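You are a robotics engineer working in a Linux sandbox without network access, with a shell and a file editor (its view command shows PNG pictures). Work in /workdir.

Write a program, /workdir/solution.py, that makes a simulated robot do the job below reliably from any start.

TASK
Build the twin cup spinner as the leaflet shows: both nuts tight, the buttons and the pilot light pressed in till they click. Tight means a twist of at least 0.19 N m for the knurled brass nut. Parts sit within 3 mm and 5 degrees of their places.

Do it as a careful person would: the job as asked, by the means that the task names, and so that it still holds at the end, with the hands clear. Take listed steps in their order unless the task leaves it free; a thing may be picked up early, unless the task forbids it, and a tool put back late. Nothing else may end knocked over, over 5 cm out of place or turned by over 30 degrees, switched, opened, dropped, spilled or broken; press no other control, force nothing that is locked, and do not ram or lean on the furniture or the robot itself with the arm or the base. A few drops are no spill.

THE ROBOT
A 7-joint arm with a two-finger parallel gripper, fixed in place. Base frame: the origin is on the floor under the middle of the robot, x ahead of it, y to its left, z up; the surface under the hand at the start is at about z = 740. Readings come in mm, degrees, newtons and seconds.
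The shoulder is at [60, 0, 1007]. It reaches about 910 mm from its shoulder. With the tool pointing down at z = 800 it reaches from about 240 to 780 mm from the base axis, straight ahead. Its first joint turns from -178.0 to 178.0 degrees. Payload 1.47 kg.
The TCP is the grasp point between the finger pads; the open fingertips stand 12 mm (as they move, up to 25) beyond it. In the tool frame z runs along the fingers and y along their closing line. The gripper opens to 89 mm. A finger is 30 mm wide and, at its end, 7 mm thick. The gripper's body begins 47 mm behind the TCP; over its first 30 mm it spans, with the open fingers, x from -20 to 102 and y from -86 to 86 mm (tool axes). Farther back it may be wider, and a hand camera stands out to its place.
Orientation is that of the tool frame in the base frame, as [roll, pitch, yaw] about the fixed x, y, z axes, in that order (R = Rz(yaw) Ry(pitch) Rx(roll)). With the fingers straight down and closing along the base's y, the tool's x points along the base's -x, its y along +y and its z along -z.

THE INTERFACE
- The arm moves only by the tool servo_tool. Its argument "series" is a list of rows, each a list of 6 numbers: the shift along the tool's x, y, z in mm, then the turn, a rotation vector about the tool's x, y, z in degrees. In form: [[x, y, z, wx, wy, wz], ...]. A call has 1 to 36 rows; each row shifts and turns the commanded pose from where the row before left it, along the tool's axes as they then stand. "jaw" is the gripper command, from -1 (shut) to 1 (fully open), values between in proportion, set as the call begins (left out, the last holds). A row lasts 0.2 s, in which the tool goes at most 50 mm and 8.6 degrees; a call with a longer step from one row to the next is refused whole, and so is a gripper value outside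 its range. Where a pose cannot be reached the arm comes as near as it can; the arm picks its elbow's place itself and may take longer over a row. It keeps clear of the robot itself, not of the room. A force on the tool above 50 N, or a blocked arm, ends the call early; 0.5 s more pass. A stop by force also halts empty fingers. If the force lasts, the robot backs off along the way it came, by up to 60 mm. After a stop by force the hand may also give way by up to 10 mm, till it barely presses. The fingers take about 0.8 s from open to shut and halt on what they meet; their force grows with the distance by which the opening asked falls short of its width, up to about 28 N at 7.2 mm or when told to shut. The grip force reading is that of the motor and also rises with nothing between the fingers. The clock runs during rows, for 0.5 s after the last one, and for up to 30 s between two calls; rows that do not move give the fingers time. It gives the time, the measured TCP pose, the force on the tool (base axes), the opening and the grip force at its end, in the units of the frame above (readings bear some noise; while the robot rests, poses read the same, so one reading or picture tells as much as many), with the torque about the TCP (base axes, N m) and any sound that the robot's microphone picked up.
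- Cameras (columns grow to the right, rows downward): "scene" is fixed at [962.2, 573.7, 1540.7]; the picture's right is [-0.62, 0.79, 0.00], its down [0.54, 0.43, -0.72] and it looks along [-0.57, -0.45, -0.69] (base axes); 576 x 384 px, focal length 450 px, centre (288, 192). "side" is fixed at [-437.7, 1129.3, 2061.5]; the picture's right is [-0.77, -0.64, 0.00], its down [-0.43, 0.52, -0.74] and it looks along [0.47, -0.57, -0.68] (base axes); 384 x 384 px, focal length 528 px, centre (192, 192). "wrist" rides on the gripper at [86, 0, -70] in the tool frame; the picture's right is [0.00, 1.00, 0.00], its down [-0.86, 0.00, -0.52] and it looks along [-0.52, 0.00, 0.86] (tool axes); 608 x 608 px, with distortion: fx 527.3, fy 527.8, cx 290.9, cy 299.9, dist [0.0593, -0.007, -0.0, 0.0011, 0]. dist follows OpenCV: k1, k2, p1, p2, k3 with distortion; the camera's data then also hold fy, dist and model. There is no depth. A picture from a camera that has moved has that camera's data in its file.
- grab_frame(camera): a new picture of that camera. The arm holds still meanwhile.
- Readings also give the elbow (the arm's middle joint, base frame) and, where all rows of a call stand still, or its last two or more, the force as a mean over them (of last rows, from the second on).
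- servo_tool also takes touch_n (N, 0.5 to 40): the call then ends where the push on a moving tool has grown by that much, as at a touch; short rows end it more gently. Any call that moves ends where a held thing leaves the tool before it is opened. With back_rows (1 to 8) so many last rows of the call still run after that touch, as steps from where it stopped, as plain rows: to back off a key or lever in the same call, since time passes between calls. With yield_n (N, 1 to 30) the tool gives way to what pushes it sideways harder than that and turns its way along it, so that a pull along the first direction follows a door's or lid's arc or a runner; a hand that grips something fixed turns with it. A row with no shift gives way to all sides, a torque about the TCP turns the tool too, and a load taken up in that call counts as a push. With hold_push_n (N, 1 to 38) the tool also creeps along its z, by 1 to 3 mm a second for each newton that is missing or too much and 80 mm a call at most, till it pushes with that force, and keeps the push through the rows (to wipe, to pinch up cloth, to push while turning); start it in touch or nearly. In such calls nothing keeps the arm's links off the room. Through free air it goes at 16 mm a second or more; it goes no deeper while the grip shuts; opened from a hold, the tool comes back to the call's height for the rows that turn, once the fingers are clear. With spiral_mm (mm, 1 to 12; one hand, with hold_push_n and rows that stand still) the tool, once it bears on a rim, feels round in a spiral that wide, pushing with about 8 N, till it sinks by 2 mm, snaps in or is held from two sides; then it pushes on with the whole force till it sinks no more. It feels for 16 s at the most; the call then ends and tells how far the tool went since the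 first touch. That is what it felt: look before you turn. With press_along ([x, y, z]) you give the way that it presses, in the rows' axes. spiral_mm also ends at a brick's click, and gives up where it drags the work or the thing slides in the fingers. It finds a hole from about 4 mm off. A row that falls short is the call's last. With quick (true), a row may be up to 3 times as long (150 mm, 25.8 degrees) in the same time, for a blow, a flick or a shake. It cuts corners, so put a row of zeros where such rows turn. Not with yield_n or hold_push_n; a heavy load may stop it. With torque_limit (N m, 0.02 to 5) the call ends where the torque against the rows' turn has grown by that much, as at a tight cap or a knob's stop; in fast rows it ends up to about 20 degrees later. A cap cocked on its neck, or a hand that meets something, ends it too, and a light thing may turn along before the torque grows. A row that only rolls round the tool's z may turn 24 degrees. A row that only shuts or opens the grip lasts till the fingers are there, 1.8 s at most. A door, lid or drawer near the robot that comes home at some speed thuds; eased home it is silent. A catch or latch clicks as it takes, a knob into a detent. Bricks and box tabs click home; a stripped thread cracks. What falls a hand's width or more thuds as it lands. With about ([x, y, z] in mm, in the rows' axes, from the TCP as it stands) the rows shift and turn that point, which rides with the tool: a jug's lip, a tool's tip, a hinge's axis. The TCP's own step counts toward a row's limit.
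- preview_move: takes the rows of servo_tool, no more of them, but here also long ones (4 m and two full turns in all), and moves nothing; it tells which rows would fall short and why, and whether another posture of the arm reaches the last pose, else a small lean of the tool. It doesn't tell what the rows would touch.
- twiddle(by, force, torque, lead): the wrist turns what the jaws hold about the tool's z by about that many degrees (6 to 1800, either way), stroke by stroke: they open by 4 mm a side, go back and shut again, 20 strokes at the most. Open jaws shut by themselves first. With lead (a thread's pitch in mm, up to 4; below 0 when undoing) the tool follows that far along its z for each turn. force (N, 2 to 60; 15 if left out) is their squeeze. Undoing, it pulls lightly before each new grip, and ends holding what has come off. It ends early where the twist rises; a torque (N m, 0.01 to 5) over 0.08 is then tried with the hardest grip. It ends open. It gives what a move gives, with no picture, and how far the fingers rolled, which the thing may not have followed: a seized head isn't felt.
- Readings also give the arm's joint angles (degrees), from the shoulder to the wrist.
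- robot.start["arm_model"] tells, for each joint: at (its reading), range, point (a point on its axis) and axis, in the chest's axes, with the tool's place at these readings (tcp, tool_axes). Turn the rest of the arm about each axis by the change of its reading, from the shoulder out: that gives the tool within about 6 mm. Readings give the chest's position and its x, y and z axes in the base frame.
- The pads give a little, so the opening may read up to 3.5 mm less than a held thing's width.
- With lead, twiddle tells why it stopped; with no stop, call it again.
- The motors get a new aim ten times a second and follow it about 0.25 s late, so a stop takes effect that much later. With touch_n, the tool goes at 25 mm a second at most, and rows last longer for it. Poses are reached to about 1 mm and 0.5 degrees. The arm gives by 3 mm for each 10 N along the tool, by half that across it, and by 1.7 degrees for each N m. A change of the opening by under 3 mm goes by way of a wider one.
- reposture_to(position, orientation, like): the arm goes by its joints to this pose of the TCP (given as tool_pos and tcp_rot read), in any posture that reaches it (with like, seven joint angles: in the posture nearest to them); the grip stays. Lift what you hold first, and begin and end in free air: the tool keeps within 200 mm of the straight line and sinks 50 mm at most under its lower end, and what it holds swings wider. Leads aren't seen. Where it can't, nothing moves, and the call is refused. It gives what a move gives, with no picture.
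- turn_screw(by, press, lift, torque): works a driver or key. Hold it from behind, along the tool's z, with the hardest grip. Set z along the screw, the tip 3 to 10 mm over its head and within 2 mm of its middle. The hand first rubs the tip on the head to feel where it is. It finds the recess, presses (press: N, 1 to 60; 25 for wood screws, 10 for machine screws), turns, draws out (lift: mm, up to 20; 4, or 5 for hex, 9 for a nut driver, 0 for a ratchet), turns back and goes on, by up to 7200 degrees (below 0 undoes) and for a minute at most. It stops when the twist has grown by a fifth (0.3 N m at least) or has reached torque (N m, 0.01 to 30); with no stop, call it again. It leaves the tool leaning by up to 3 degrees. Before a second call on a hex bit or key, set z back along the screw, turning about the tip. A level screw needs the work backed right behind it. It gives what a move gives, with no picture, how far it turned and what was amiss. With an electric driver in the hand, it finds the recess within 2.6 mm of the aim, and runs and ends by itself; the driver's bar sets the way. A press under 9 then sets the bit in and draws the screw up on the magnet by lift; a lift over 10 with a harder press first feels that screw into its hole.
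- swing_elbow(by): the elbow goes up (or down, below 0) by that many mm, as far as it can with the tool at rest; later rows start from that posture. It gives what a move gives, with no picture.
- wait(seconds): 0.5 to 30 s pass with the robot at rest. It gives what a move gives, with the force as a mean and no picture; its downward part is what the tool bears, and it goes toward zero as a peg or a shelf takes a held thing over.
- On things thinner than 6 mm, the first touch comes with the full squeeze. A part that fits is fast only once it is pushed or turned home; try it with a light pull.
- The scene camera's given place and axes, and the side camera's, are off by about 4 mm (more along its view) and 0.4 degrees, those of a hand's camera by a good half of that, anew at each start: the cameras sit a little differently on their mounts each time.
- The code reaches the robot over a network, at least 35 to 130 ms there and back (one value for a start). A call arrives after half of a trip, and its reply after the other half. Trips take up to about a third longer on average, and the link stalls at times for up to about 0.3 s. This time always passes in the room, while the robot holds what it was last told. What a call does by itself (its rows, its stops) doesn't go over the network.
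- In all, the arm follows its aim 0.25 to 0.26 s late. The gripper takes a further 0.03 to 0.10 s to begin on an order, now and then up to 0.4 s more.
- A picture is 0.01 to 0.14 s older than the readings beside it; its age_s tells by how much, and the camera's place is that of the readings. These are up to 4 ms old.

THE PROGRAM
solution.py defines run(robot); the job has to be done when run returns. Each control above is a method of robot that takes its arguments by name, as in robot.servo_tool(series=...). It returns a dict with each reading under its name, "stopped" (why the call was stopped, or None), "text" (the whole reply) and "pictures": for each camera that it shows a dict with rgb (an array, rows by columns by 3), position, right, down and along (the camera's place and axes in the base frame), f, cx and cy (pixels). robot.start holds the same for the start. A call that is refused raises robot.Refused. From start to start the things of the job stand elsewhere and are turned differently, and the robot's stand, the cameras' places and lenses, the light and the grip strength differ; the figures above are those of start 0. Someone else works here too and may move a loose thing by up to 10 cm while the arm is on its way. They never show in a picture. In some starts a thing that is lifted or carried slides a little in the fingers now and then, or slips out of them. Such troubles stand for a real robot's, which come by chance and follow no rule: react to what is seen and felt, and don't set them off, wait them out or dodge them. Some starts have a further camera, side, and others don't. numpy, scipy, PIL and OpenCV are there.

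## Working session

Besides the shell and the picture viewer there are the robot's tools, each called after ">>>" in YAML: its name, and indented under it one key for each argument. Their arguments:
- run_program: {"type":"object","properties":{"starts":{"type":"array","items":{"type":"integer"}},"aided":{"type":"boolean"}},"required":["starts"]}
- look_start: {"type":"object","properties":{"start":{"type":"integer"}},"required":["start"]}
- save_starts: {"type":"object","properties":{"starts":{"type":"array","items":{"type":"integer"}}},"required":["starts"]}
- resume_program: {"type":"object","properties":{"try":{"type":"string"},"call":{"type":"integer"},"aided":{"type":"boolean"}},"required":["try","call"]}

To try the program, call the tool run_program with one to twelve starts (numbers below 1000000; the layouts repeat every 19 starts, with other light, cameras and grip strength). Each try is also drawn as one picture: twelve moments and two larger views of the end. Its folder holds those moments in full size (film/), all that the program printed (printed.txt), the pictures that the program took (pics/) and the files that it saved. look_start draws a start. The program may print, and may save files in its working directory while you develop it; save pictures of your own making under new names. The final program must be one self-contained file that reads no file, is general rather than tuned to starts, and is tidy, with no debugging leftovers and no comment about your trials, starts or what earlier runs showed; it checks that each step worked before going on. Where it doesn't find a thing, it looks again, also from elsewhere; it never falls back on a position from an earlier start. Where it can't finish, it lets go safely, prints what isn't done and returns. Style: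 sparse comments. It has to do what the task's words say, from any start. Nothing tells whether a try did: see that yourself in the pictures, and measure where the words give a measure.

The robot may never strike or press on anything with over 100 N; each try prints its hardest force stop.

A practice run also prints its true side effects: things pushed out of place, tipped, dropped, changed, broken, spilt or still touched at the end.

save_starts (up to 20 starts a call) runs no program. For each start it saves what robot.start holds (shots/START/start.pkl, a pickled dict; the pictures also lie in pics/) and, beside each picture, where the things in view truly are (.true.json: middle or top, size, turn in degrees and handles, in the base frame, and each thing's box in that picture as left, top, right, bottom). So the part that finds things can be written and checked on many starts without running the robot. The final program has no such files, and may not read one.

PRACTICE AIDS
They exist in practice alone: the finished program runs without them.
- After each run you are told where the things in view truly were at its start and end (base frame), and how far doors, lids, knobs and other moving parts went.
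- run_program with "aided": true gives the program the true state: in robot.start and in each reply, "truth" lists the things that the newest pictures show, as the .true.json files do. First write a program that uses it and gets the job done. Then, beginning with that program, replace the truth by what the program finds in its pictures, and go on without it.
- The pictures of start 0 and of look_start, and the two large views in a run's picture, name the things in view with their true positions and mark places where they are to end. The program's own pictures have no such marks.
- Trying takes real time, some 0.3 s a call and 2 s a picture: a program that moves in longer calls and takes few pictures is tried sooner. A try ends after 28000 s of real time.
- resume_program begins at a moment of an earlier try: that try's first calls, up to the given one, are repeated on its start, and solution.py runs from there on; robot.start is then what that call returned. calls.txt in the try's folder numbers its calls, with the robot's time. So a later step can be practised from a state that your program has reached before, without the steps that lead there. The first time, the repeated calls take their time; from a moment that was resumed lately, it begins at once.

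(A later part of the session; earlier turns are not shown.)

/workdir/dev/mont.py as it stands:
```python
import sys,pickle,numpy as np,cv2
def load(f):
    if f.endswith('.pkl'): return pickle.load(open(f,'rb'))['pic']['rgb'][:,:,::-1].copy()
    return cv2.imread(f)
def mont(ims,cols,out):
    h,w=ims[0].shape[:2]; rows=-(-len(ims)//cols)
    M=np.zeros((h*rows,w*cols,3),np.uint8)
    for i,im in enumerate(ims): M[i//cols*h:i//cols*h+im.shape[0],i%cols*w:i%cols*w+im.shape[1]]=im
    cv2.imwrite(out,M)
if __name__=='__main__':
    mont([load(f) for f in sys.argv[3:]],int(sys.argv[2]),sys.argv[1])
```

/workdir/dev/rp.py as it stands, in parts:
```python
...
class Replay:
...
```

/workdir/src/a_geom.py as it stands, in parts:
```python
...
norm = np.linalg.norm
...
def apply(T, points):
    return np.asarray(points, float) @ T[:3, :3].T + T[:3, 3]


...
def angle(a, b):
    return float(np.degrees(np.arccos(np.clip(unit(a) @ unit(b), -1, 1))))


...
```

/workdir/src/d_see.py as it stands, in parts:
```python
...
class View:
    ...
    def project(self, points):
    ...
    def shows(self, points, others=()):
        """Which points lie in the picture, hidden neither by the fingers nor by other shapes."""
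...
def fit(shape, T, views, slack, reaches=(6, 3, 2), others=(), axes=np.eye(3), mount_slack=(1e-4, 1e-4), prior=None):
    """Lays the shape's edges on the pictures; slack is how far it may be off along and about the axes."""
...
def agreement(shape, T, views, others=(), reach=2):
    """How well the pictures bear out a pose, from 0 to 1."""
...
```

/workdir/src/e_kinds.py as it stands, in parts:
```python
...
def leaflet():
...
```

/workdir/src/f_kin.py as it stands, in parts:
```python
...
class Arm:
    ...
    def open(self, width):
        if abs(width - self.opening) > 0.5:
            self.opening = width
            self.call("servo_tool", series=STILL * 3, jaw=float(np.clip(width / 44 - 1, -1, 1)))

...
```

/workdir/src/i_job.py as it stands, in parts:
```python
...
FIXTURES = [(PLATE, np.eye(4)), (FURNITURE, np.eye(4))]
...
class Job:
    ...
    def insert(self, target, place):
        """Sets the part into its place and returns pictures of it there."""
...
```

View /tmp/o.png

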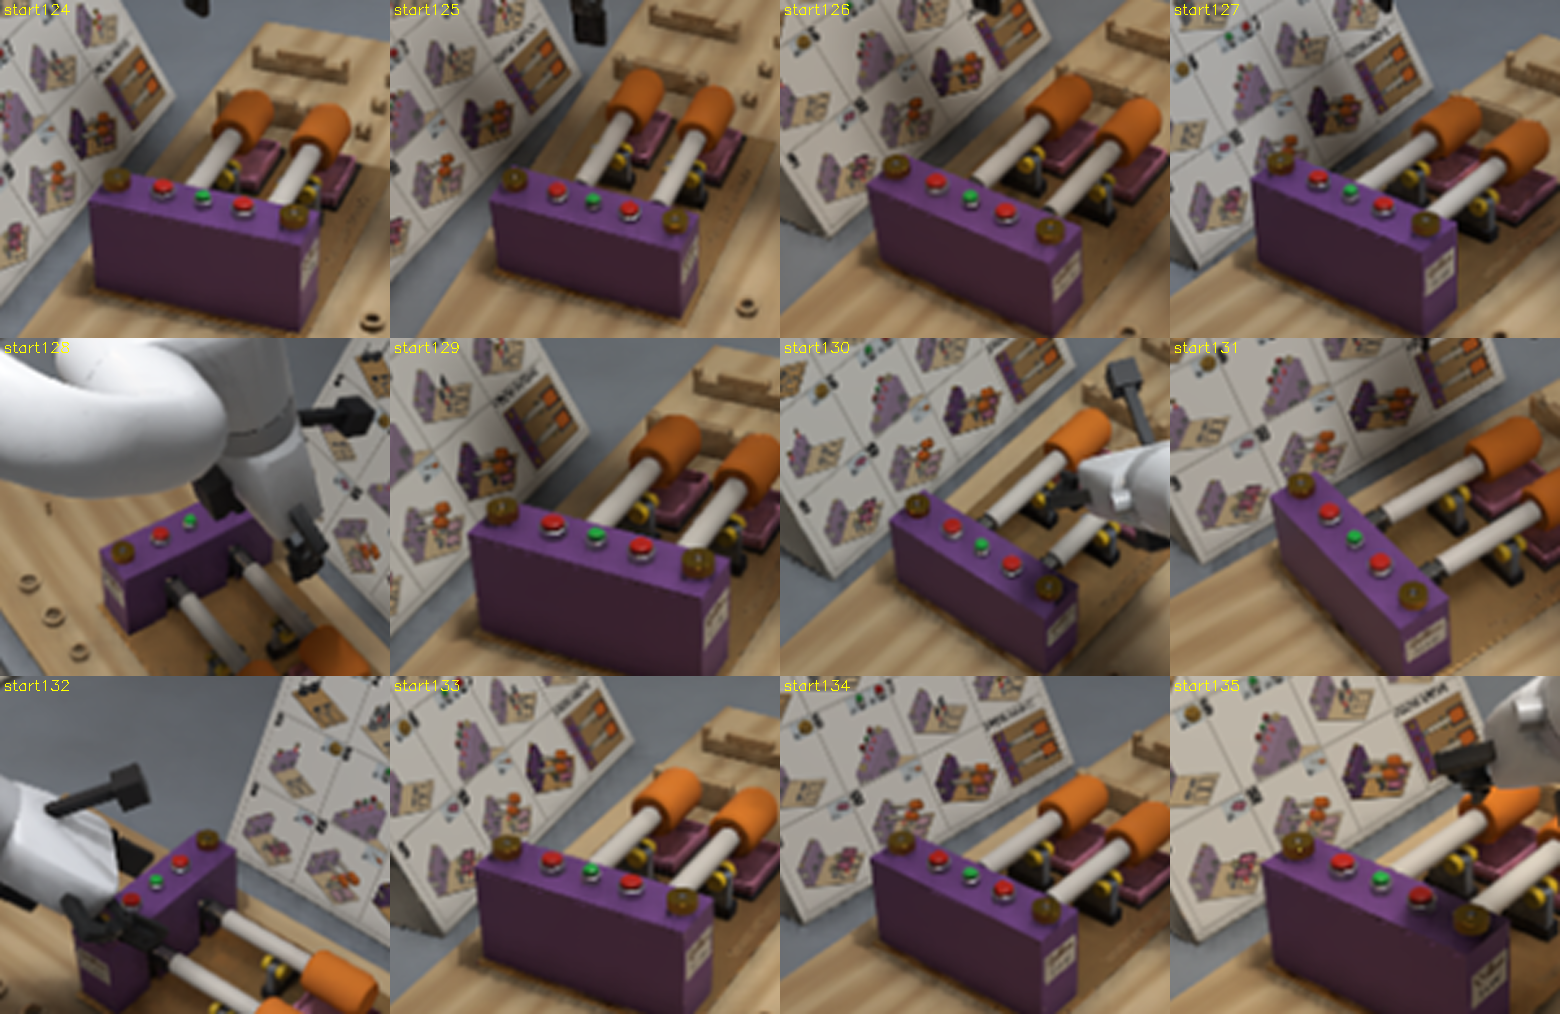

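```bash
cd /workdir && export OMP_NUM_THREADS=1 OPENBLAS_NUM_THREADS=1; cat > dev/t39.py <<'E'
import sys
exec(open('/workdir/dev/rp.py').read())
sys.path.insert(0,'/workdir/dev')
from mont import mont
H={124:(401,506,45),125:(330,576,45),126:(436,470,45)}; ims=[]
for s in H:
    r=Replay(f'029_start{s}',H[s][:2],H[s][2]); pl=leaflet()
    for p in pl[7:10]:
        others=FIXTURES+[(q.kind.shape,q.T) for q in pl if q is not p]; sh=p.kind.shape
        views=[r.v(i) for i in r.ids[-90:]]
        views=[v for v in views if v.shows(apply(p.T,sh.edge[::3]),others).mean()>.45 and agreement(sh,p.T,[v],others,4)>.3]
        T=fit(sh,p.T,views,(3,3,3,5,5,5),(8,4,2),others); U=fit(sh,p.T,views,(3,3,3,.01,.01,5),(8,4,2),others)
        print(s,p.kind.name,len(views),[int(norm(v.eye-p.T[:3,3])) for v in views][:8],'free',(T-p.T)[:3,3],np.degrees(T[:2,2]).round(1),round(agreement(sh,T,views,others),2),'upright',(U-p.T)[:3,3],round(agreement(sh,U,views,others),2))
        side=sorted(views,key=lambda v:-np.sin(np.radians(angle(v.eye-p.T[:3,3],Z)))/norm(v.eye-p.T[:3,3]))[:2]
        for v in side:
            c=v.project(p.T[:3,3][None])[0]; h=int(19*v.focal[0]/norm(v.eye-p.T[:3,3]))
            ims.append(cv2.resize(cv2.getRectSubPix((255*(v.rgb[:,:,::-1]/255)**.7).astype(np.uint8),(2*h,2*h),tuple(map(float,c))),(250,250),interpolation=cv2.INTER_CUBIC))
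mont(ims,6,'/tmp/o.png')
E
python3 dev/t39.py
```

```text
124 pilot light 5 [172, 195, 135, 158, 368] free [ 0.87 -0.25 -0.27] [0.4 1.8] 0.61 upright [ 0.95 -0.09 -0.21] 0.6
124 button 4 [173, 126, 151, 381] free [ 0.56 -0.32 -0.23] [4.1 2.2] 0.59 upright [ 0.93 -0.03 -0.05] 0.6
124 button 1 [173] free [ 1.56 -0.33  1.44] [2.  1.9] 0.73 upright [ 1.51 -0.22  1.09] 0.7
125 pilot light 3 [381, 376, 375] free [1.31 0.28 0.14] [-0.9 -5.8] 0.66 upright [ 1.21 -0.28 -0.08] 0.65
125 button 3 [380, 385, 384] free [ 1.33  0.07 -0.18] [-1.2 -4.9] 0.73 upright [ 1.17 -0.54 -0.3 ] 0.65
125 button 3 [385, 370, 369] free [ 1.23  0.45 -0.08] [-0.4 -5. ] 0.69 upright [ 1.2  -0.33 -0.14] 0.66
126 pilot light 5 [162, 183, 124, 144, 363] free [-0.76 -0.23 -0.02] [2.  1.9] 0.56 upright [-0.57 -0.03 -0.11] 0.55
126 button 4 [161, 116, 137, 377] free [-0.55  0.32  0.75] [-4.9 -0.8] 0.6 upright [-0.86  0.29  0.85] 0.56
126 button 1 [159] free [ 0.18 -0.17  1.79] [1.8 1.6] 0.76 upright [ 0.37 -0.05  1.89] 0.73
```

View /tmp/o.png

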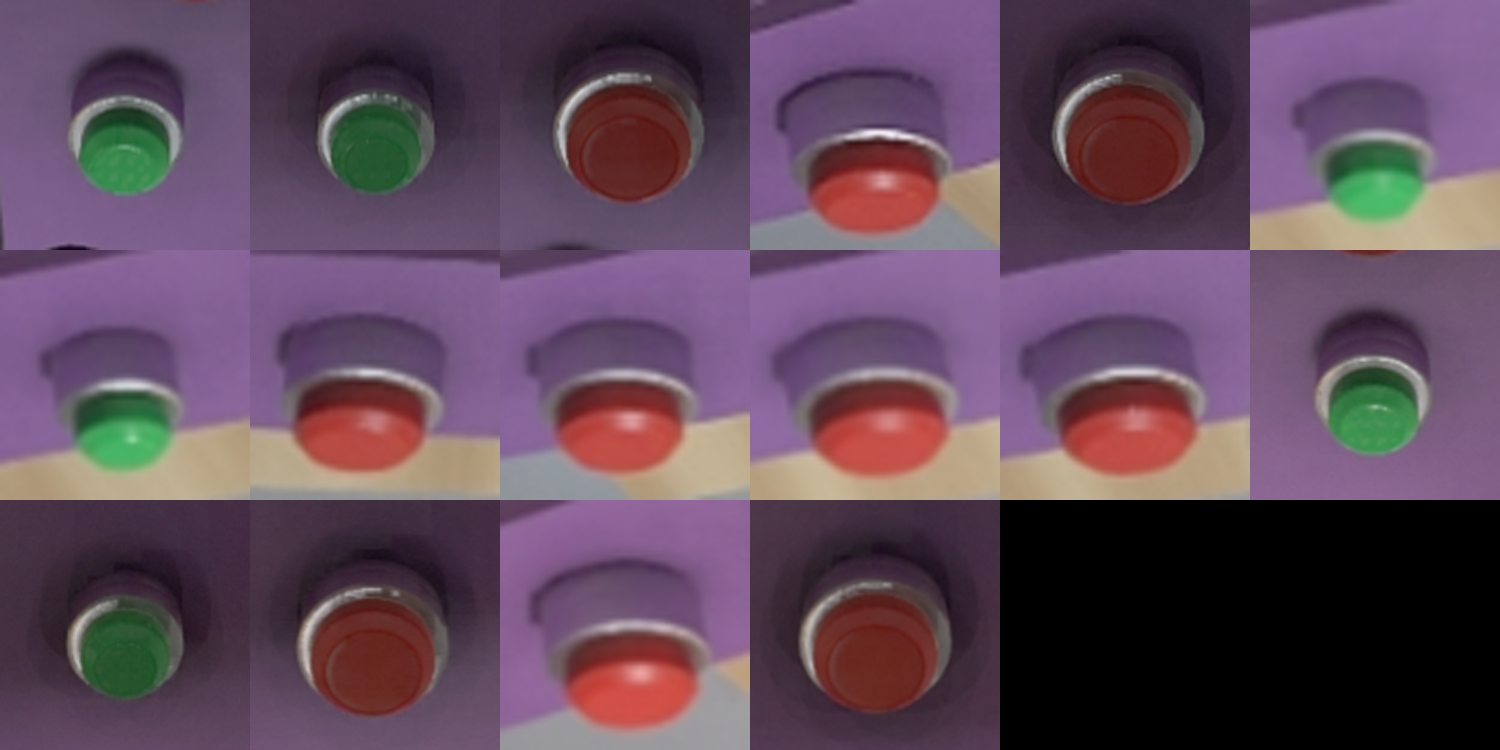

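>>> run_program:
  starts: [136,137,138,139,140,141,142,143,144,145,146,147]
  aided: false

```text
start 136: the program ran to its end; ended at 1852 s after 993 calls; force stops 0; side effects: none; picture: runs/030_start136/film.png
truly, at the start (base frame, mm): motor hood middle [235.0, 543.0, 801.0], turned -45.0 degrees; gear motor middle [-33.0, 599.0, 766.0], turned 130.0 degrees; spacer tube middle [57.0, 594.0, 799.0], turned -45.0 degrees; roller post middle [255.0, 283.0, 775.0], turned -45.0 degrees; roller middle [481.0, 205.0, 766.0], turned -120.0 degrees; roller middle [523.0, 163.0, 766.0], turned -120.0 degrees; drip pan middle [390.0, 129.0, 760.0], turned -45.0 degrees; orange foam arm middle [651.0, 247.0, 782.0], turned 135.0 degrees; gear motor middle [103.0, 634.0, 778.0], turned 47.0 degrees; spacer tube middle [99.0, 552.0, 799.0], turned -45.0 degrees; roller post middle [304.0, 233.0, 775.0], turned -45.0 degrees; roller middle [566.0, 120.0, 766.0], turned -120.0 degrees; roller middle [608.0, 78.0, 766.0], turned -120.0 degrees; drip pan middle [684.0, 25.0, 754.0], turned 96.0 degrees; orange foam arm middle [594.0, 191.0, 782.0], turned 135.0 degrees; knurled brass nut middle [170.0, 778.0, 750.0], turned 25.0 degrees
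truly, at the end (base frame, mm): motor hood middle [295.0, 470.0, 807.0], turned -45.0 degrees; gear motor middle [277.0, 427.0, 814.0], turned -45.0 degrees; spacer tube middle [234.0, 410.0, 805.0], turned -96.0 degrees; roller post middle [421.0, 403.0, 781.0], turned -45.0 degrees; roller middle [429.0, 411.0, 799.0], turned -153.0 degrees; roller middle [413.0, 395.0, 799.0], turned -136.0 degrees; drip pan middle [473.0, 351.0, 766.0], turned -45.0 degrees; orange foam arm middle [364.0, 341.0, 815.0], turned 136.0 degrees; gear motor middle [337.0, 487.0, 814.0], turned -45.0 degrees; spacer tube middle [354.0, 528.0, 805.0], turned -79.0 degrees; roller post middle [361.0, 344.0, 781.0], turned -45.0 degrees; roller middle [369.0, 352.0, 799.0], turned -135.0 degrees; roller middle [353.0, 335.0, 799.0], turned -136.0 degrees; drip pan middle [413.0, 292.0, 766.0], turned 135.0 degrees; orange foam arm middle [423.0, 400.0, 815.0], turned 135.0 degrees; knurled brass nut middle [235.0, 410.0, 863.0], turned -85.0 degrees
The spinner is built.

start 137: the program ran to its end; ended at 1965 s after 1056 calls; force stops 0; side effects: none; picture: runs/030_start137/film.png
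truly, at the start (base frame, mm): motor hood middle [199.0, 578.0, 801.0], turned -45.0 degrees; gear motor middle [65.0, 794.0, 763.0], turned -129.0 degrees; spacer tube middle [21.0, 629.0, 799.0], turned -45.0 degrees; roller post middle [219.0, 318.0, 775.0], turned -45.0 degrees; roller middle [445.0, 240.0, 766.0], turned -121.0 degrees; roller middle [488.0, 198.0, 766.0], turned -121.0 degrees; drip pan middle [361.0, 151.0, 760.0], turned 92.0 degrees; orange foam arm middle [615.0, 283.0, 782.0], turned 135.0 degrees; gear motor middle [16.0, 713.0, 772.0], turned -129.0 degrees; spacer tube middle [64.0, 587.0, 799.0], turned -45.0 degrees; roller post middle [269.0, 269.0, 775.0], turned -45.0 degrees; roller middle [530.0, 156.0, 766.0], turned -121.0 degrees; roller middle [573.0, 113.0, 766.0], turned -122.0 degrees; drip pan middle [526.0, -10.0, 758.0], turned -84.0 degrees; orange foam arm middle [559.0, 226.0, 782.0], turned 135.0 degrees; knurled brass nut middle [-110.0, 612.0, 747.0], turned -58.0 degrees
truly, at the end (base frame, mm): motor hood middle [259.0, 506.0, 807.0], turned -45.0 degrees; gear motor middle [242.0, 463.0, 814.0], turned -45.0 degrees; spacer tube middle [200.0, 446.0, 805.0], turned -90.0 degrees; roller post middle [385.0, 438.0, 781.0], turned 135.0 degrees; roller middle [393.0, 446.0, 799.0], turned -160.0 degrees; roller middle [377.0, 430.0, 799.0], turned -136.0 degrees; drip pan middle [437.0, 385.0, 766.0], turned 135.0 degrees; orange foam arm middle [329.0, 376.0, 815.0], turned 135.0 degrees; gear motor middle [301.0, 522.0, 814.0], turned -45.0 degrees; spacer tube middle [319.0, 564.0, 805.0], turned -76.0 degrees; roller post middle [326.0, 379.0, 781.0], turned -45.0 degrees; roller middle [333.0, 388.0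, 799.0], turned -135.0 degrees; roller middle [317.0, 371.0, 799.0], turned 93.0 degrees; drip pan middle [378.0, 327.0, 766.0], turned 135.0 degrees; orange foam arm middle [388.0, 435.0, 815.0], turned 135.0 degrees; knurled brass nut middle [200.0, 445.0, 863.0], turned -98.0 degrees
Trying again: stopped in row 7: the held thing left the tool; the commanded pose is now the measured one
The spinner is built.

start 138: the program ran to its end; ended at 1802 s after 958 calls; force stops 0; side effects: none; picture: runs/030_start138/film.png
truly, at the start (base frame, mm): motor hood middle [524.0, 218.0, 801.0], turned -94.0 degrees; gear motor middle [604.0, 354.0, 778.0], turned -176.0 degrees; spacer tube middle [410.0, 380.0, 799.0], turned -90.0 degrees; roller post middle [330.0, 20.0, 775.0], turned -90.0 degrees; roller middle [435.0, -195.0, 766.0], turned -168.0 degrees; roller middle [435.0, -255.0, 766.0], turned -168.0 degrees; drip pan middle [318.0, -189.0, 760.0], turned 6.0 degrees; orange foam arm middle [585.0, -285.0, 782.0], turned 90.0 degrees; gear motor middle [339.0, 450.0, 766.0], turned 21.0 degrees; spacer tube middle [410.0, 320.0, 799.0], turned -90.0 degrees; roller post middle [330.0, -50.0, 775.0], turned -90.0 degrees; roller middle [435.0, -315.0, 766.0], turned -168.0 degrees; roller middle [435.0, -375.0, 766.0], turned -168.0 degrees; drip pan middle [363.0, -369.0, 760.0], turned 141.0 degrees; orange foam arm middle [505.0, -285.0, 782.0], turned 90.0 degrees; knurled brass nut middle [531.0, 460.0, 747.0], turned 140.0 degrees
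truly, at the end (base frame, mm): motor hood middle [490.0, 125.0, 807.0], turned -90.0 degrees; gear motor middle [532.0, 107.0, 814.0], turned -90.0 degrees; spacer tube middle [405.0, 125.0, 805.0], turned -136.0 degrees; roller post middle [533.0, -12.0, 781.0], turned -90.0 degrees; roller middle [544.0, -12.0, 799.0], turned 136.0 degrees; roller middle [521.0, -12.0, 799.0], turned 180.0 degrees; drip pan middle [533.0, -85.0, 766.0], turned -90.0 degrees; orange foam arm middle [448.0, -16.0, 815.0], turned 88.0 degrees; gear motor middle [448.0, 106.0, 814.0], turned -90.0 degrees; spacer tube middle [574.0, 125.0, 805.0], turned -123.0 degrees; roller post middle [449.0, -12.0, 781.0], turned -90.0 degrees; roller middle [460.0, -12.0, 799.0], turned 1.0 degrees; roller middle [437.0, -12.0, 799.0], turned 7.0 degrees; drip pan middle [449.0, -86.0, 766.0], turned 90.0 degrees; orange foam arm middle [532.0, -16.0, 815.0], turned 90.0 degrees; knurled brass nut middle [406.0, 124.0, 863.0], turned 87.0 degrees
Trying again: the fingers met something beside the pilot light
The spinner is built.

start 139: the program ran to its end; ended at 1893 s after 1021 calls; force stops 0; side effects: none; picture: runs/030_start139/film.png
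truly, at the start (base frame, mm): motor hood middle [270.0, 578.0, 801.0], turned -45.0 degrees; gear motor middle [349.0, 747.0, 766.0], turned 28.0 degrees; spacer tube middle [92.0, 629.0, 799.0], turned -45.0 degrees; roller post middle [290.0, 318.0, 775.0], turned -45.0 degrees; roller middle [516.0, 240.0, 766.0], turned -126.0 degrees; roller middle [559.0, 198.0, 766.0], turned -126.0 degrees; drip pan middle [375.0, 197.0, 760.0], turned -11.0 degrees; orange foam arm middle [686.0, 283.0, 782.0], turned 135.0 degrees; gear motor middle [-10.0, 639.0, 763.0], turned -136.0 degrees; spacer tube middle [134.0, 587.0, 799.0], turned -45.0 degrees; roller post middle [339.0, 269.0, 775.0], turned -45.0 degrees; roller middle [601.0, 156.0, 766.0], turned -126.0 degrees; roller middle [643.0, 113.0, 766.0], turned -126.0 degrees; drip pan middle [588.0, -18.0, 758.0], turned -17.0 degrees; orange foam arm middle [629.0, 226.0, 782.0], turned 135.0 degrees; knurled brass nut middle [167.0, 371.0, 750.0], turned 116.0 degrees
truly, at the end (base frame, mm): motor hood middle [330.0, 505.0, 807.0], turned -45.0 degrees; gear motor middle [372.0, 522.0, 814.0], turned -45.0 degrees; spacer tube middle [270.0, 446.0, 805.0], turned -90.0 degrees; roller post middle [456.0, 438.0, 781.0], turned -45.0 degrees; roller middle [464.0, 446.0, 799.0], turned 46.0 degrees; roller middle [448.0, 430.0, 799.0], turned 75.0 degrees; drip pan middle [508.0, 387.0, 766.0], turned -45.0 degrees; orange foam arm middle [400.0, 376.0, 815.0], turned 134.0 degrees; gear motor middle [313.0, 462.0, 814.0], turned -45.0 degrees; spacer tube middle [388.0, 564.0, 805.0], turned -76.0 degrees; roller post middle [396.0, 379.0, 781.0], turned -45.0 degrees; roller middle [404.0, 387.0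, 799.0], turned 78.0 degrees; roller middle [388.0, 371.0, 799.0], turned -136.0 degrees; drip pan middle [448.0, 327.0, 766.0], turned -45.0 degrees; orange foam arm middle [459.0, 436.0, 815.0], turned 135.0 degrees; knurled brass nut middle [270.0, 445.0, 863.0], turned -77.0 degrees
Trying again: the hood has moved
The spinner is built.

start 140: the program ran to its end; ended at 2132 s after 1110 calls; force stops 0; side effects: none; picture: runs/030_start140/film.png
truly, at the start (base frame, mm): motor hood middle [270.0, 508.0, 801.0], turned -45.0 degrees; gear motor middle [57.0, 657.0, 766.0], turned -167.0 degrees; spacer tube middle [92.0, 559.0, 799.0], turned -45.0 degrees; roller post middle [290.0, 247.0, 775.0], turned -45.0 degrees; roller middle [516.0, 170.0, 766.0], turned -125.0 degrees; roller middle [559.0, 127.0, 766.0], turned -125.0 degrees; drip pan middle [396.0, 134.0, 760.0], turned -41.0 degrees; orange foam arm middle [686.0, 212.0, 782.0], turned 135.0 degrees; gear motor middle [343.0, 679.0, 766.0], turned -120.0 degrees; spacer tube middle [134.0, 516.0, 799.0], turned -45.0 degrees; roller post middle [339.0, 198.0, 775.0], turned -45.0 degrees; roller middle [601.0, 85.0, 766.0], turned -125.0 degrees; roller middle [643.0, 42.0, 766.0], turned -125.0 degrees; drip pan middle [580.0, -17.0, 760.0], turned -66.0 degrees; orange foam arm middle [629.0, 156.0, 782.0], turned 135.0 degrees; knurled brass nut middle [246.0, 607.0, 759.0], turned -163.0 degrees
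truly, at the end (base frame, mm): motor hood middle [330.0, 435.0, 807.0], turned -45.0 degrees; gear motor middle [313.0, 392.0, 814.0], turned -45.0 degrees; spacer tube middle [270.0, 375.0, 805.0], turned -91.0 degrees; roller post middle [456.0, 368.0, 781.0], turned -45.0 degrees; roller middle [464.0, 376.0, 799.0], turned 47.0 degrees; roller middle [448.0, 360.0, 799.0], turned 56.0 degrees; drip pan middle [508.0, 316.0, 766.0], turned -45.0 degrees; orange foam arm middle [399.0, 305.0, 815.0], turned 134.0 degrees; gear motor middle [372.0, 452.0, 814.0], turned -45.0 degrees; spacer tube middle [389.0, 494.0, 805.0], turned -59.0 degrees; roller post middle [396.0, 309.0, 781.0], turned -45.0 degrees; roller middle [405.0, 316.0, 799.0], turned 46.0 degrees; roller middle [388.0, 301.0, 799.0], turned 95.0 degrees; drip pan middle [449.0, 257.0, 766.0], turned -45.0 degrees; orange foam arm middle [459.0, 365.0, 815.0], turned 135.0 degrees; knurled brass nut middle [389.0, 494.0, 863.0], turned 177.0 degrees
Trying again: the held thing left the tool; the commanded pose is now the measured one
The spinner is built.

start 141: the program ran to its end; ended at 1898 s after 994 calls; force stops 0; side effects: none; picture: runs/030_start141/film.png
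truly, at the start (base frame, mm): motor hood middle [463.0, 331.0, 801.0], turned 83.0 degrees; gear motor middle [533.0, 452.0, 778.0], turned 23.0 degrees; spacer tube middle [410.0, 480.0, 799.0], turned -90.0 degrees; roller post middle [330.0, 120.0, 775.0], turned -90.0 degrees; roller middle [435.0, -95.0, 766.0], turned -162.0 degrees; roller middle [435.0, -155.0, 766.0], turned -162.0 degrees; drip pan middle [372.0, -345.0, 755.0], turned 156.0 degrees; orange foam arm middle [585.0, -185.0, 782.0], turned 90.0 degrees; gear motor middle [408.0, 560.0, 766.0], turned -141.0 degrees; spacer tube middle [410.0, 420.0, 799.0], turned -90.0 degrees; roller post middle [330.0, 50.0, 775.0], turned -90.0 degrees; roller middle [435.0, -215.0, 766.0], turned -162.0 degrees; roller middle [435.0, -275.0, 766.0], turned -162.0 degrees; drip pan middle [487.0, -350.0, 754.0], turned -168.0 degrees; orange foam arm middle [505.0, -185.0, 782.0], turned 90.0 degrees; knurled brass nut middle [450.0, 480.0, 759.0], turned 79.0 degrees
truly, at the end (base frame, mm): motor hood middle [491.0, 224.0, 807.0], turned -90.0 degrees; gear motor middle [532.0, 206.0, 814.0], turned -90.0 degrees; spacer tube middle [405.0, 224.0, 805.0], turned -149.0 degrees; roller post middle [532.0, 88.0, 781.0], turned 90.0 degrees; roller middle [544.0, 88.0, 799.0], turned 175.0 degrees; roller middle [521.0, 87.0, 799.0], turned 180.0 degrees; drip pan middle [449.0, 14.0, 766.0], turned -90.0 degrees; orange foam arm middle [448.0, 85.0, 815.0], turned 89.0 degrees; gear motor middle [448.0, 206.0, 814.0], turned -90.0 degrees; spacer tube middle [574.0, 224.0, 805.0], turned -122.0 degrees; roller post middle [448.0, 88.0, 781.0], turned -90.0 degrees; roller middle [460.0, 88.0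, 799.0], turned 13.0 degrees; roller middle [437.0, 88.0, 799.0], turned 179.0 degrees; drip pan middle [532.0, 14.0, 766.0], turned -90.0 degrees; orange foam arm middle [532.0, 84.0, 815.0], turned 91.0 degrees; knurled brass nut middle [574.0, 224.0, 863.0], turned 35.0 degrees
Trying again: the button met something on its way
The spinner is built.

start 142: the program ran to its end; ended at 1863 s after 949 calls; force stops 0; side effects: none; picture: runs/030_start142/film.png
truly, at the start (base frame, mm): motor hood middle [235.0, 614.0, 801.0], turned -45.0 degrees; gear motor middle [-54.0, 692.0, 766.0], turned 172.0 degrees; spacer tube middle [57.0, 665.0, 799.0], turned -45.0 degrees; roller post middle [255.0, 354.0, 775.0], turned -45.0 degrees; roller middle [481.0, 276.0, 766.0], turned -120.0 degrees; roller middle [523.0, 233.0, 766.0], turned -120.0 degrees; drip pan middle [411.0, 176.0, 760.0], turned -126.0 degrees; orange foam arm middle [651.0, 318.0, 782.0], turned 135.0 degrees; gear motor middle [250.0, 749.0, 778.0], turned -19.0 degrees; spacer tube middle [99.0, 622.0, 799.0], turned -45.0 degrees; roller post middle [304.0, 304.0, 775.0], turned -45.0 degrees; roller middle [566.0, 191.0, 766.0], turned -120.0 degrees; roller middle [608.0, 148.0, 766.0], turned -120.0 degrees; drip pan middle [523.0, 113.0, 760.0], turned -45.0 degrees; orange foam arm middle [594.0, 262.0, 782.0], turned 135.0 degrees; knurled brass nut middle [-3.0, 560.0, 759.0], turned 6.0 degrees
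truly, at the end (base frame, mm): motor hood middle [295.0, 541.0, 807.0], turned -45.0 degrees; gear motor middle [277.0, 498.0, 814.0], turned -45.0 degrees; spacer tube middle [235.0, 481.0, 805.0], turned -99.0 degrees; roller post middle [420.0, 474.0, 781.0], turned 135.0 degrees; roller middle [428.0, 482.0, 799.0], turned 46.0 degrees; roller middle [412.0, 466.0, 799.0], turned -137.0 degrees; drip pan middle [473.0, 422.0, 766.0], turned -45.0 degrees; orange foam arm middle [364.0, 412.0, 815.0], turned 135.0 degrees; gear motor middle [337.0, 558.0, 814.0], turned -45.0 degrees; spacer tube middle [353.0, 600.0, 805.0], turned -76.0 degrees; roller post middle [361.0, 414.0, 781.0], turned -45.0 degrees; roller middle [369.0, 423.0, 799.0], turned 46.0 degrees; roller middle [353.0, 406.0, 799.0], turned -136.0 degrees; drip pan middle [414.0, 362.0, 766.0], turned 135.0 degrees; orange foam arm middle [424.0, 471.0, 815.0], turned 135.0 degrees; knurled brass nut middle [235.0, 481.0, 863.0], turned -39.0 degrees
Trying again: the fingers missed the motor
The spinner is built.

start 143: the program ran to its end; ended at 1913 s after 1041 calls; force stops 0; side effects: none; picture: runs/030_start143/film.png
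truly, at the start (base frame, mm): motor hood middle [341.0, 578.0, 801.0], turned -45.0 degrees; gear motor middle [410.0, 762.0, 766.0], turned 15.0 degrees; spacer tube middle [163.0, 629.0, 799.0], turned -45.0 degrees; roller post middle [361.0, 318.0, 775.0], turned -45.0 degrees; roller middle [587.0, 240.0, 766.0], turned -121.0 degrees; roller middle [629.0, 198.0, 766.0], turned -121.0 degrees; drip pan middle [528.0, 132.0, 760.0], turned 152.0 degrees; orange foam arm middle [757.0, 283.0, 782.0], turned 135.0 degrees; gear motor middle [196.0, 722.0, 778.0], turned 136.0 degrees; spacer tube middle [205.0, 587.0, 799.0], turned -45.0 degrees; roller post middle [410.0, 269.0, 775.0], turned -45.0 degrees; roller middle [672.0, 156.0, 766.0], turned -121.0 degrees; roller middle [714.0, 113.0, 766.0], turned -121.0 degrees; drip pan middle [669.0, 81.0, 760.0], turned 131.0 degrees; orange foam arm middle [700.0, 226.0, 782.0], turned 135.0 degrees; knurled brass nut middle [130.0, 703.0, 747.0], turned -29.0 degrees
truly, at the end (base frame, mm): motor hood middle [400.0, 506.0, 807.0], turned -45.0 degrees; gear motor middle [443.0, 522.0, 814.0], turned -45.0 degrees; spacer tube middle [340.0, 446.0, 805.0], turned -73.0 degrees; roller post middle [526.0, 438.0, 781.0], turned -45.0 degrees; roller middle [534.0, 447.0, 799.0], turned -164.0 degrees; roller middle [519.0, 430.0, 799.0], turned -135.0 degrees; drip pan middle [578.0, 386.0, 766.0], turned 135.0 degrees; orange foam arm middle [470.0, 377.0, 815.0], turned 135.0 degrees; gear motor middle [384.0, 463.0, 814.0], turned -45.0 degrees; spacer tube middle [460.0, 565.0, 805.0], turned -59.0 degrees; roller post middle [467.0, 379.0, 781.0], turned -45.0 degrees; roller middle [476.0, 387.0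, 799.0], turned -142.0 degrees; roller middle [459.0, 371.0, 799.0], turned -136.0 degrees; drip pan middle [520.0, 327.0, 766.0], turned 135.0 degrees; orange foam arm middle [529.0, 436.0, 815.0], turned 135.0 degrees; knurled brass nut middle [341.0, 446.0, 863.0], turned -87.0 degrees
Trying again: the held thing left the tool; the commanded pose is now the measured one
The spinner is built.

start 144: the program ran to its end; ended at 2114 s after 1178 calls; force stops 0; side effects: none; picture: runs/030_start144/film.png
truly, at the start (base frame, mm): motor hood middle [270.0, 649.0, 801.0], turned -45.0 degrees; gear motor middle [180.0, 826.0, 778.0], turned 57.0 degrees; spacer tube middle [92.0, 700.0, 799.0], turned -45.0 degrees; roller post middle [290.0, 389.0, 775.0], turned -45.0 degrees; roller middle [516.0, 311.0, 766.0], turned -122.0 degrees; roller middle [559.0, 269.0, 766.0], turned -122.0 degrees; drip pan middle [665.0, 92.0, 755.0], turned -32.0 degrees; orange foam arm middle [686.0, 354.0, 782.0], turned 135.0 degrees; gear motor middle [23.0, 732.0, 766.0], turned 6.0 degrees; spacer tube middle [134.0, 658.0, 799.0], turned -45.0 degrees; roller post middle [339.0, 339.0, 775.0], turned -45.0 degrees; roller middle [601.0, 226.0, 766.0], turned -122.0 degrees; roller middle [643.0, 184.0, 766.0], turned -122.0 degrees; drip pan middle [567.0, 79.0, 760.0], turned -41.0 degrees; orange foam arm middle [629.0, 297.0, 782.0], turned 135.0 degrees; knurled brass nut middle [315.0, 805.0, 749.0], turned -19.0 degrees
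truly, at the end (base frame, mm): motor hood middle [330.0, 577.0, 807.0], turned -45.0 degrees; gear motor middle [372.0, 593.0, 814.0], turned -45.0 degrees; spacer tube middle [271.0, 516.0, 805.0], turned -101.0 degrees; roller post middle [456.0, 510.0, 781.0], turned 135.0 degrees; roller middle [464.0, 518.0, 799.0], turned -153.0 degrees; roller middle [448.0, 501.0, 799.0], turned -136.0 degrees; drip pan middle [449.0, 397.0, 766.0], turned 135.0 degrees; orange foam arm middle [399.0, 447.0, 815.0], turned 135.0 degrees; gear motor middle [313.0, 534.0, 814.0], turned -45.0 degrees; spacer tube middle [390.0, 635.0, 805.0], turned -55.0 degrees; roller post middle [396.0, 450.0, 781.0], turned -45.0 degrees; roller middle [405.0, 458.0, 799.0], turned -137.0 degrees; roller middle [388.0, 442.0, 799.0], turned -136.0 degrees; drip pan middle [509.0, 457.0, 766.0], turned 135.0 degrees; orange foam arm middle [459.0, 507.0, 815.0], turned 135.0 degrees; knurled brass nut middle [389.0, 635.0, 863.0], turned 25.0 degrees
Trying again: the held thing left the tool; the commanded pose is now the measured one
The spinner is built.

start 145: the program ran to its end; ended at 1975 s after 1079 calls; force stops 0; side effects: none; picture: runs/030_start145/film.png
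truly, at the start (base frame, mm): motor hood middle [368.0, 565.0, 801.0], turned 137.0 degrees; gear motor middle [177.0, 542.0, 778.0], turned 142.0 degrees; spacer tube middle [198.0, 594.0, 799.0], turned -45.0 degrees; roller post middle [396.0, 283.0, 775.0], turned -45.0 degrees; roller middle [622.0, 205.0, 766.0], turned -116.0 degrees; roller middle [665.0, 163.0, 766.0], turned -116.0 degrees; drip pan middle [550.0, 115.0, 760.0], turned -36.0 degrees; orange foam arm middle [792.0, 247.0, 782.0], turned 135.0 degrees; gear motor middle [141.0, 643.0, 766.0], turned -141.0 degrees; spacer tube middle [240.0, 552.0, 799.0], turned -45.0 degrees; roller post middle [445.0, 233.0, 775.0], turned -45.0 degrees; roller middle [707.0, 120.0, 766.0], turned -116.0 degrees; roller middle [750.0, 78.0, 766.0], turned -116.0 degrees; drip pan middle [684.0, -10.0, 760.0], turned 138.0 degrees; orange foam arm middle [735.0, 191.0, 782.0], turned 135.0 degrees; knurled brass nut middle [417.0, 724.0, 747.0], turned 171.0 degrees
truly, at the end (base frame, mm): motor hood middle [435.0, 469.0, 807.0], turned -45.0 degrees; gear motor middle [478.0, 487.0, 814.0], turned -45.0 degrees; spacer tube middle [376.0, 409.0, 805.0], turned -74.0 degrees; roller post middle [561.0, 403.0, 781.0], turned -45.0 degrees; roller middle [570.0, 411.0, 799.0], turned -156.0 degrees; roller middle [554.0, 395.0, 799.0], turned -136.0 degrees; drip pan middle [614.0, 351.0, 766.0], turned -45.0 degrees; orange foam arm middle [505.0, 340.0, 815.0], turned 135.0 degrees; gear motor middle [419.0, 427.0, 814.0], turned -45.0 degrees; spacer tube middle [495.0, 530.0, 805.0], turned -72.0 degrees; roller post middle [502.0, 343.0, 781.0], turned -45.0 degrees; roller middle [510.0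, 351.0, 799.0], turned -145.0 degrees; roller middle [494.0, 335.0, 799.0], turned -136.0 degrees; drip pan middle [555.0, 292.0, 766.0], turned 135.0 degrees; orange foam arm middle [564.0, 401.0, 815.0], turned 135.0 degrees; knurled brass nut middle [495.0, 529.0, 863.0], turned 69.0 degrees
Trying again: the hood has moved
Trying again: stopped in row 1: the held thing left the tool; the commanded pose is now the measured one
Trying again: the roller is not in the fingers as it was
The spinner is built.

start 146: the program ran to its end; ended at 1873 s after 984 calls; force stops 0; side effects: none; picture: runs/030_start146/film.png
truly, at the start (base frame, mm): motor hood middle [299.0, 780.0, 798.0], turned -74.0 degrees; gear motor middle [68.0, 710.0, 766.0], turned 55.0 degrees; spacer tube middle [92.0, 629.0, 799.0], turned -45.0 degrees; roller post middle [290.0, 318.0, 775.0], turned -45.0 degrees; roller middle [516.0, 240.0, 766.0], turned -123.0 degrees; roller middle [559.0, 198.0, 766.0], turned -123.0 degrees; drip pan middle [409.0, 202.0, 760.0], turned 139.0 degrees; orange foam arm middle [686.0, 283.0, 782.0], turned 135.0 degrees; gear motor middle [180.0, 545.0, 778.0], turned 73.0 degrees; spacer tube middle [134.0, 587.0, 799.0], turned -45.0 degrees; roller post middle [339.0, 269.0, 775.0], turned -45.0 degrees; roller middle [601.0, 156.0, 766.0], turned -123.0 degrees; roller middle [643.0, 113.0, 766.0], turned -123.0 degrees; drip pan middle [576.0, 59.0, 760.0], turned -89.0 degrees; orange foam arm middle [629.0, 226.0, 782.0], turned 135.0 degrees; knurled brass nut middle [-40.0, 593.0, 747.0], turned -65.0 degrees
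truly, at the end (base frame, mm): motor hood middle [331.0, 505.0, 807.0], turned -45.0 degrees; gear motor middle [313.0, 463.0, 814.0], turned -45.0 degrees; spacer tube middle [270.0, 445.0, 805.0], turned -91.0 degrees; roller post middle [456.0, 439.0, 781.0], turned -45.0 degrees; roller middle [464.0, 447.0, 799.0], turned -169.0 degrees; roller middle [448.0, 431.0, 799.0], turned -136.0 degrees; drip pan middle [508.0, 387.0, 766.0], turned 135.0 degrees; orange foam arm middle [399.0, 376.0, 815.0], turned 135.0 degrees; gear motor middle [372.0, 522.0, 814.0], turned -45.0 degrees; spacer tube middle [389.0, 564.0, 805.0], turned -62.0 degrees; roller post middle [396.0, 379.0, 781.0], turned -45.0 degrees; roller middle [404.0, 387.0, 799.0], turned -150.0 degrees; roller middle [388.0, 371.0, 799.0], turned -136.0 degrees; drip pan middle [448.0, 327.0, 766.0], turned 135.0 degrees; orange foam arm middle [459.0, 436.0, 815.0], turned 135.0 degrees; knurled brass nut middle [270.0, 445.0, 863.0], turned -148.0 degrees
Trying again: the hood met something on its way
Trying again: the fingers missed the drip pan
The spinner is built.

start 147: the program ran to its end; ended at 2040 s after 1116 calls; force stops 0; side effects: none; picture: runs/030_start147/film.png
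truly, at the start (base frame, mm): motor hood middle [373.0, 631.0, 801.0], turned 137.0 degrees; gear motor middle [292.0, 818.0, 778.0], turned 63.0 degrees; spacer tube middle [198.0, 665.0, 799.0], turned -45.0 degrees; roller post middle [396.0, 354.0, 775.0], turned -45.0 degrees; roller middle [622.0, 276.0, 766.0], turned -119.0 degrees; roller middle [665.0, 233.0, 766.0], turned -119.0 degrees; drip pan middle [561.0, 202.0, 760.0], turned 39.0 degrees; orange foam arm middle [792.0, 318.0, 782.0], turned 135.0 degrees; gear motor middle [147.0, 760.0, 766.0], turned 119.0 degrees; spacer tube middle [240.0, 622.0, 799.0], turned -45.0 degrees; roller post middle [445.0, 304.0, 775.0], turned -45.0 degrees; roller middle [707.0, 191.0, 766.0], turned -119.0 degrees; roller middle [750.0, 148.0, 766.0], turned -119.0 degrees; drip pan middle [618.0, 106.0, 760.0], turned -156.0 degrees; orange foam arm middle [735.0, 262.0, 782.0], turned 135.0 degrees; knurled brass nut middle [203.0, 582.0, 759.0], turned -33.0 degrees
truly, at the end (base frame, mm): motor hood middle [436.0, 541.0, 807.0], turned -45.0 degrees; gear motor middle [478.0, 558.0, 814.0], turned -45.0 degrees; spacer tube middle [377.0, 481.0, 805.0], turned -66.0 degrees; roller post middle [562.0, 474.0, 781.0], turned -45.0 degrees; roller middle [570.0, 482.0, 799.0], turned 45.0 degrees; roller middle [554.0, 466.0, 799.0], turned 45.0 degrees; drip pan middle [615.0, 422.0, 766.0], turned -45.0 degrees; orange foam arm middle [505.0, 412.0, 815.0], turned 135.0 degrees; gear motor middle [419.0, 498.0, 814.0], turned -44.0 degrees; spacer tube middle [496.0, 600.0, 805.0], turned -59.0 degrees; roller post middle [502.0, 415.0, 781.0], turned -45.0 degrees; roller middle [511.0, 423.0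, 799.0], turned 46.0 degrees; roller middle [494.0, 407.0, 799.0], turned 71.0 degrees; drip pan middle [555.0, 363.0, 766.0], turned 135.0 degrees; orange foam arm middle [565.0, 471.0, 815.0], turned 135.0 degrees; knurled brass nut middle [376.0, 481.0, 863.0], turned -79.0 degrees
Trying again: the button has moved
The spinner is built.
```

```bash
cd /workdir && cmp solution.py dev/final_029.py && echo same && ls runs | grep 030 && python3 dev/ends.py 030 && cat dev/ends.py && wc solution.py
```

```text
same
030_start136
030_start137
030_start138
030_start139
030_start140
030_start141
030_start142
030_start143
030_start144
030_start145
030_start146
030_start147
import sys,glob,cv2,numpy as np
sys.path.insert(0,'/workdir/dev')
from mont import mont
ims=[]
for d in sorted(glob.glob(f'/workdir/runs/{sys.argv[1]}_*')):
    pics=sorted(glob.glob(d+'/pics/*_wrist.png'),key=lambda f:int(f.split('/')[-1].split('_')[0]))[-4:]
    def score(f):
        a=cv2.imread(f).astype(int); b,g,r=a.transpose(2,0,1); return ((r>1.4*g)&(b>1.4*g)&(b>r)).sum()+30*((g>1.6*r)&(g>60)).sum()
    im=cv2.resize(cv2.imread(max(pics,key=score)),(380,380),interpolation=cv2.INTER_AREA)
    s=d.split('_')[-1]; cv2.putText(im,s,(3,14),0,0.5,(0,0,0),3); cv2.putText(im,s,(3,14),0,0.5,(0,255,255),1); ims.append(im)
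mont(ims,4,'/tmp/ends.png')
  2063  13185 104517 solution.py
```

```bash
cd /workdir && for d in runs/029_* runs/030_*; do echo "== $d"; tail -n 6 $d/printed.txt; done; cat dev/t38.py
```

```text
== runs/029_start124
Trying again: the held thing left the tool; the commanded pose is now the measured one
The spinner is built.
== runs/029_start125
Trying again: the fingers missed the button
Trying again: the held thing left the tool; the commanded pose is now the measured one
Trying again: the drip pan is not in the fingers as it was
The spinner is built.
== runs/029_start126
The spinner is built.
== runs/029_start127
Trying again: the held thing left the tool; the commanded pose is now the measured one
Trying again: the hood met something on its way
The spinner is built.
== runs/029_start128
The spinner is built.
== runs/029_start129
The spinner is built.
== runs/029_start130
Trying again: the motor has moved
The spinner is built.
== runs/029_start131
The spinner is built.
== runs/029_start132
Trying again: the held thing left the tool; the commanded pose is now the measured one
The spinner is built.
== runs/029_start133
Trying again: the foam arm is not in the fingers as it was
Trying again: the foam arm does not show in its place
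The spinner is built.
== runs/029_start134
Trying again: the held thing left the tool; the commanded pose is now the measured one
Trying again: the held thing left the tool; the commanded pose is now the measured one
The spinner is built.
== runs/029_start135
Trying again: stopped in row 8: the held thing left the tool; the commanded pose is now the measured one
The spinner is built.
== runs/030_start136
The spinner is built.
== runs/030_start137
Trying again: stopped in row 7: the held thing left the tool; the commanded pose is now the measured one
The spinner is built.
== runs/030_start138
Trying again: the fingers met something beside the pilot light
The spinner is built.
== runs/030_start139
Trying again: the hood has moved
The spinner is built.
== runs/030_start140
Trying again: the held thing left the tool; the commanded pose is now the measured one
The spinner is built.
== runs/030_start141
Trying again: the button met something on its way
The spinner is built.
== runs/030_start142
Trying again: the fingers missed the motor
The spinner is built.
== runs/030_start143
Trying again: the held thing left the tool; the commanded pose is now the measured one
The spinner is built.
== runs/030_start144
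Trying again: the held thing left the tool; the commanded pose is now the measured one
The spinner is built.
== runs/030_start145
Trying again: the hood has moved
Trying again: stopped in row 1: the held thing left the tool; the commanded pose is now the measured one
Trying again: the roller is not in the fingers as it was
The spinner is built.
== runs/030_start146
Trying again: the hood met something on its way
Trying again: the fingers missed the drip pan
The spinner is built.
== runs/030_start147
Trying again: the button has moved
The spinner is built.
import sys
exec(open('/workdir/dev/rp.py').read())
H={124:(401,506,45),125:(330,576,45),126:(436,470,45),127:(330,505,45),128:(437,541,45),129:(366,470,45),130:(491,124,0),131:(330,505,45),132:(491,74,0),133:(491,174,0),134:(491,74,0),135:(365,399,45)}
for s in list(H)[int(sys.argv[1])::2]:
    r=Replay(f'029_start{s}',H[s][:2],H[s][2]); pl=leaflet(); out={}
    for p in pl:
        if p.kind in (motor,tube): continue
        others=FIXTURES+[(q.kind.shape,q.T) for q in pl if q is not p]; sh=p.kind.close_up
        views=[r.v(i) for i in r.ids[-(75 if p.kind in PROUD else 4):]]
        views=[v for v in views if v.shows(apply(p.T,sh.edge[::3]),others).mean()>.3][-10:]
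        if not views: out.setdefault(p.kind.name.split()[-1],[]).append('unseen'); continue
        T=fit(sh,p.T,views,(3,3,3,5,5,5),(8,4,2),others)
        out.setdefault(p.kind.name.split()[-1],[]).append('%.1f/%.0f'%p.kind.apart(T,p.T)+('z%+.1f'%(T-p.T)[2,3] if p.kind in PROUD else '')+('?' if agreement(sh,T,views,others,3)<.25 else ''))
    print(s,'; '.join(k+' '+' '.join(v) for k,v in out.items()),flush=True)
```

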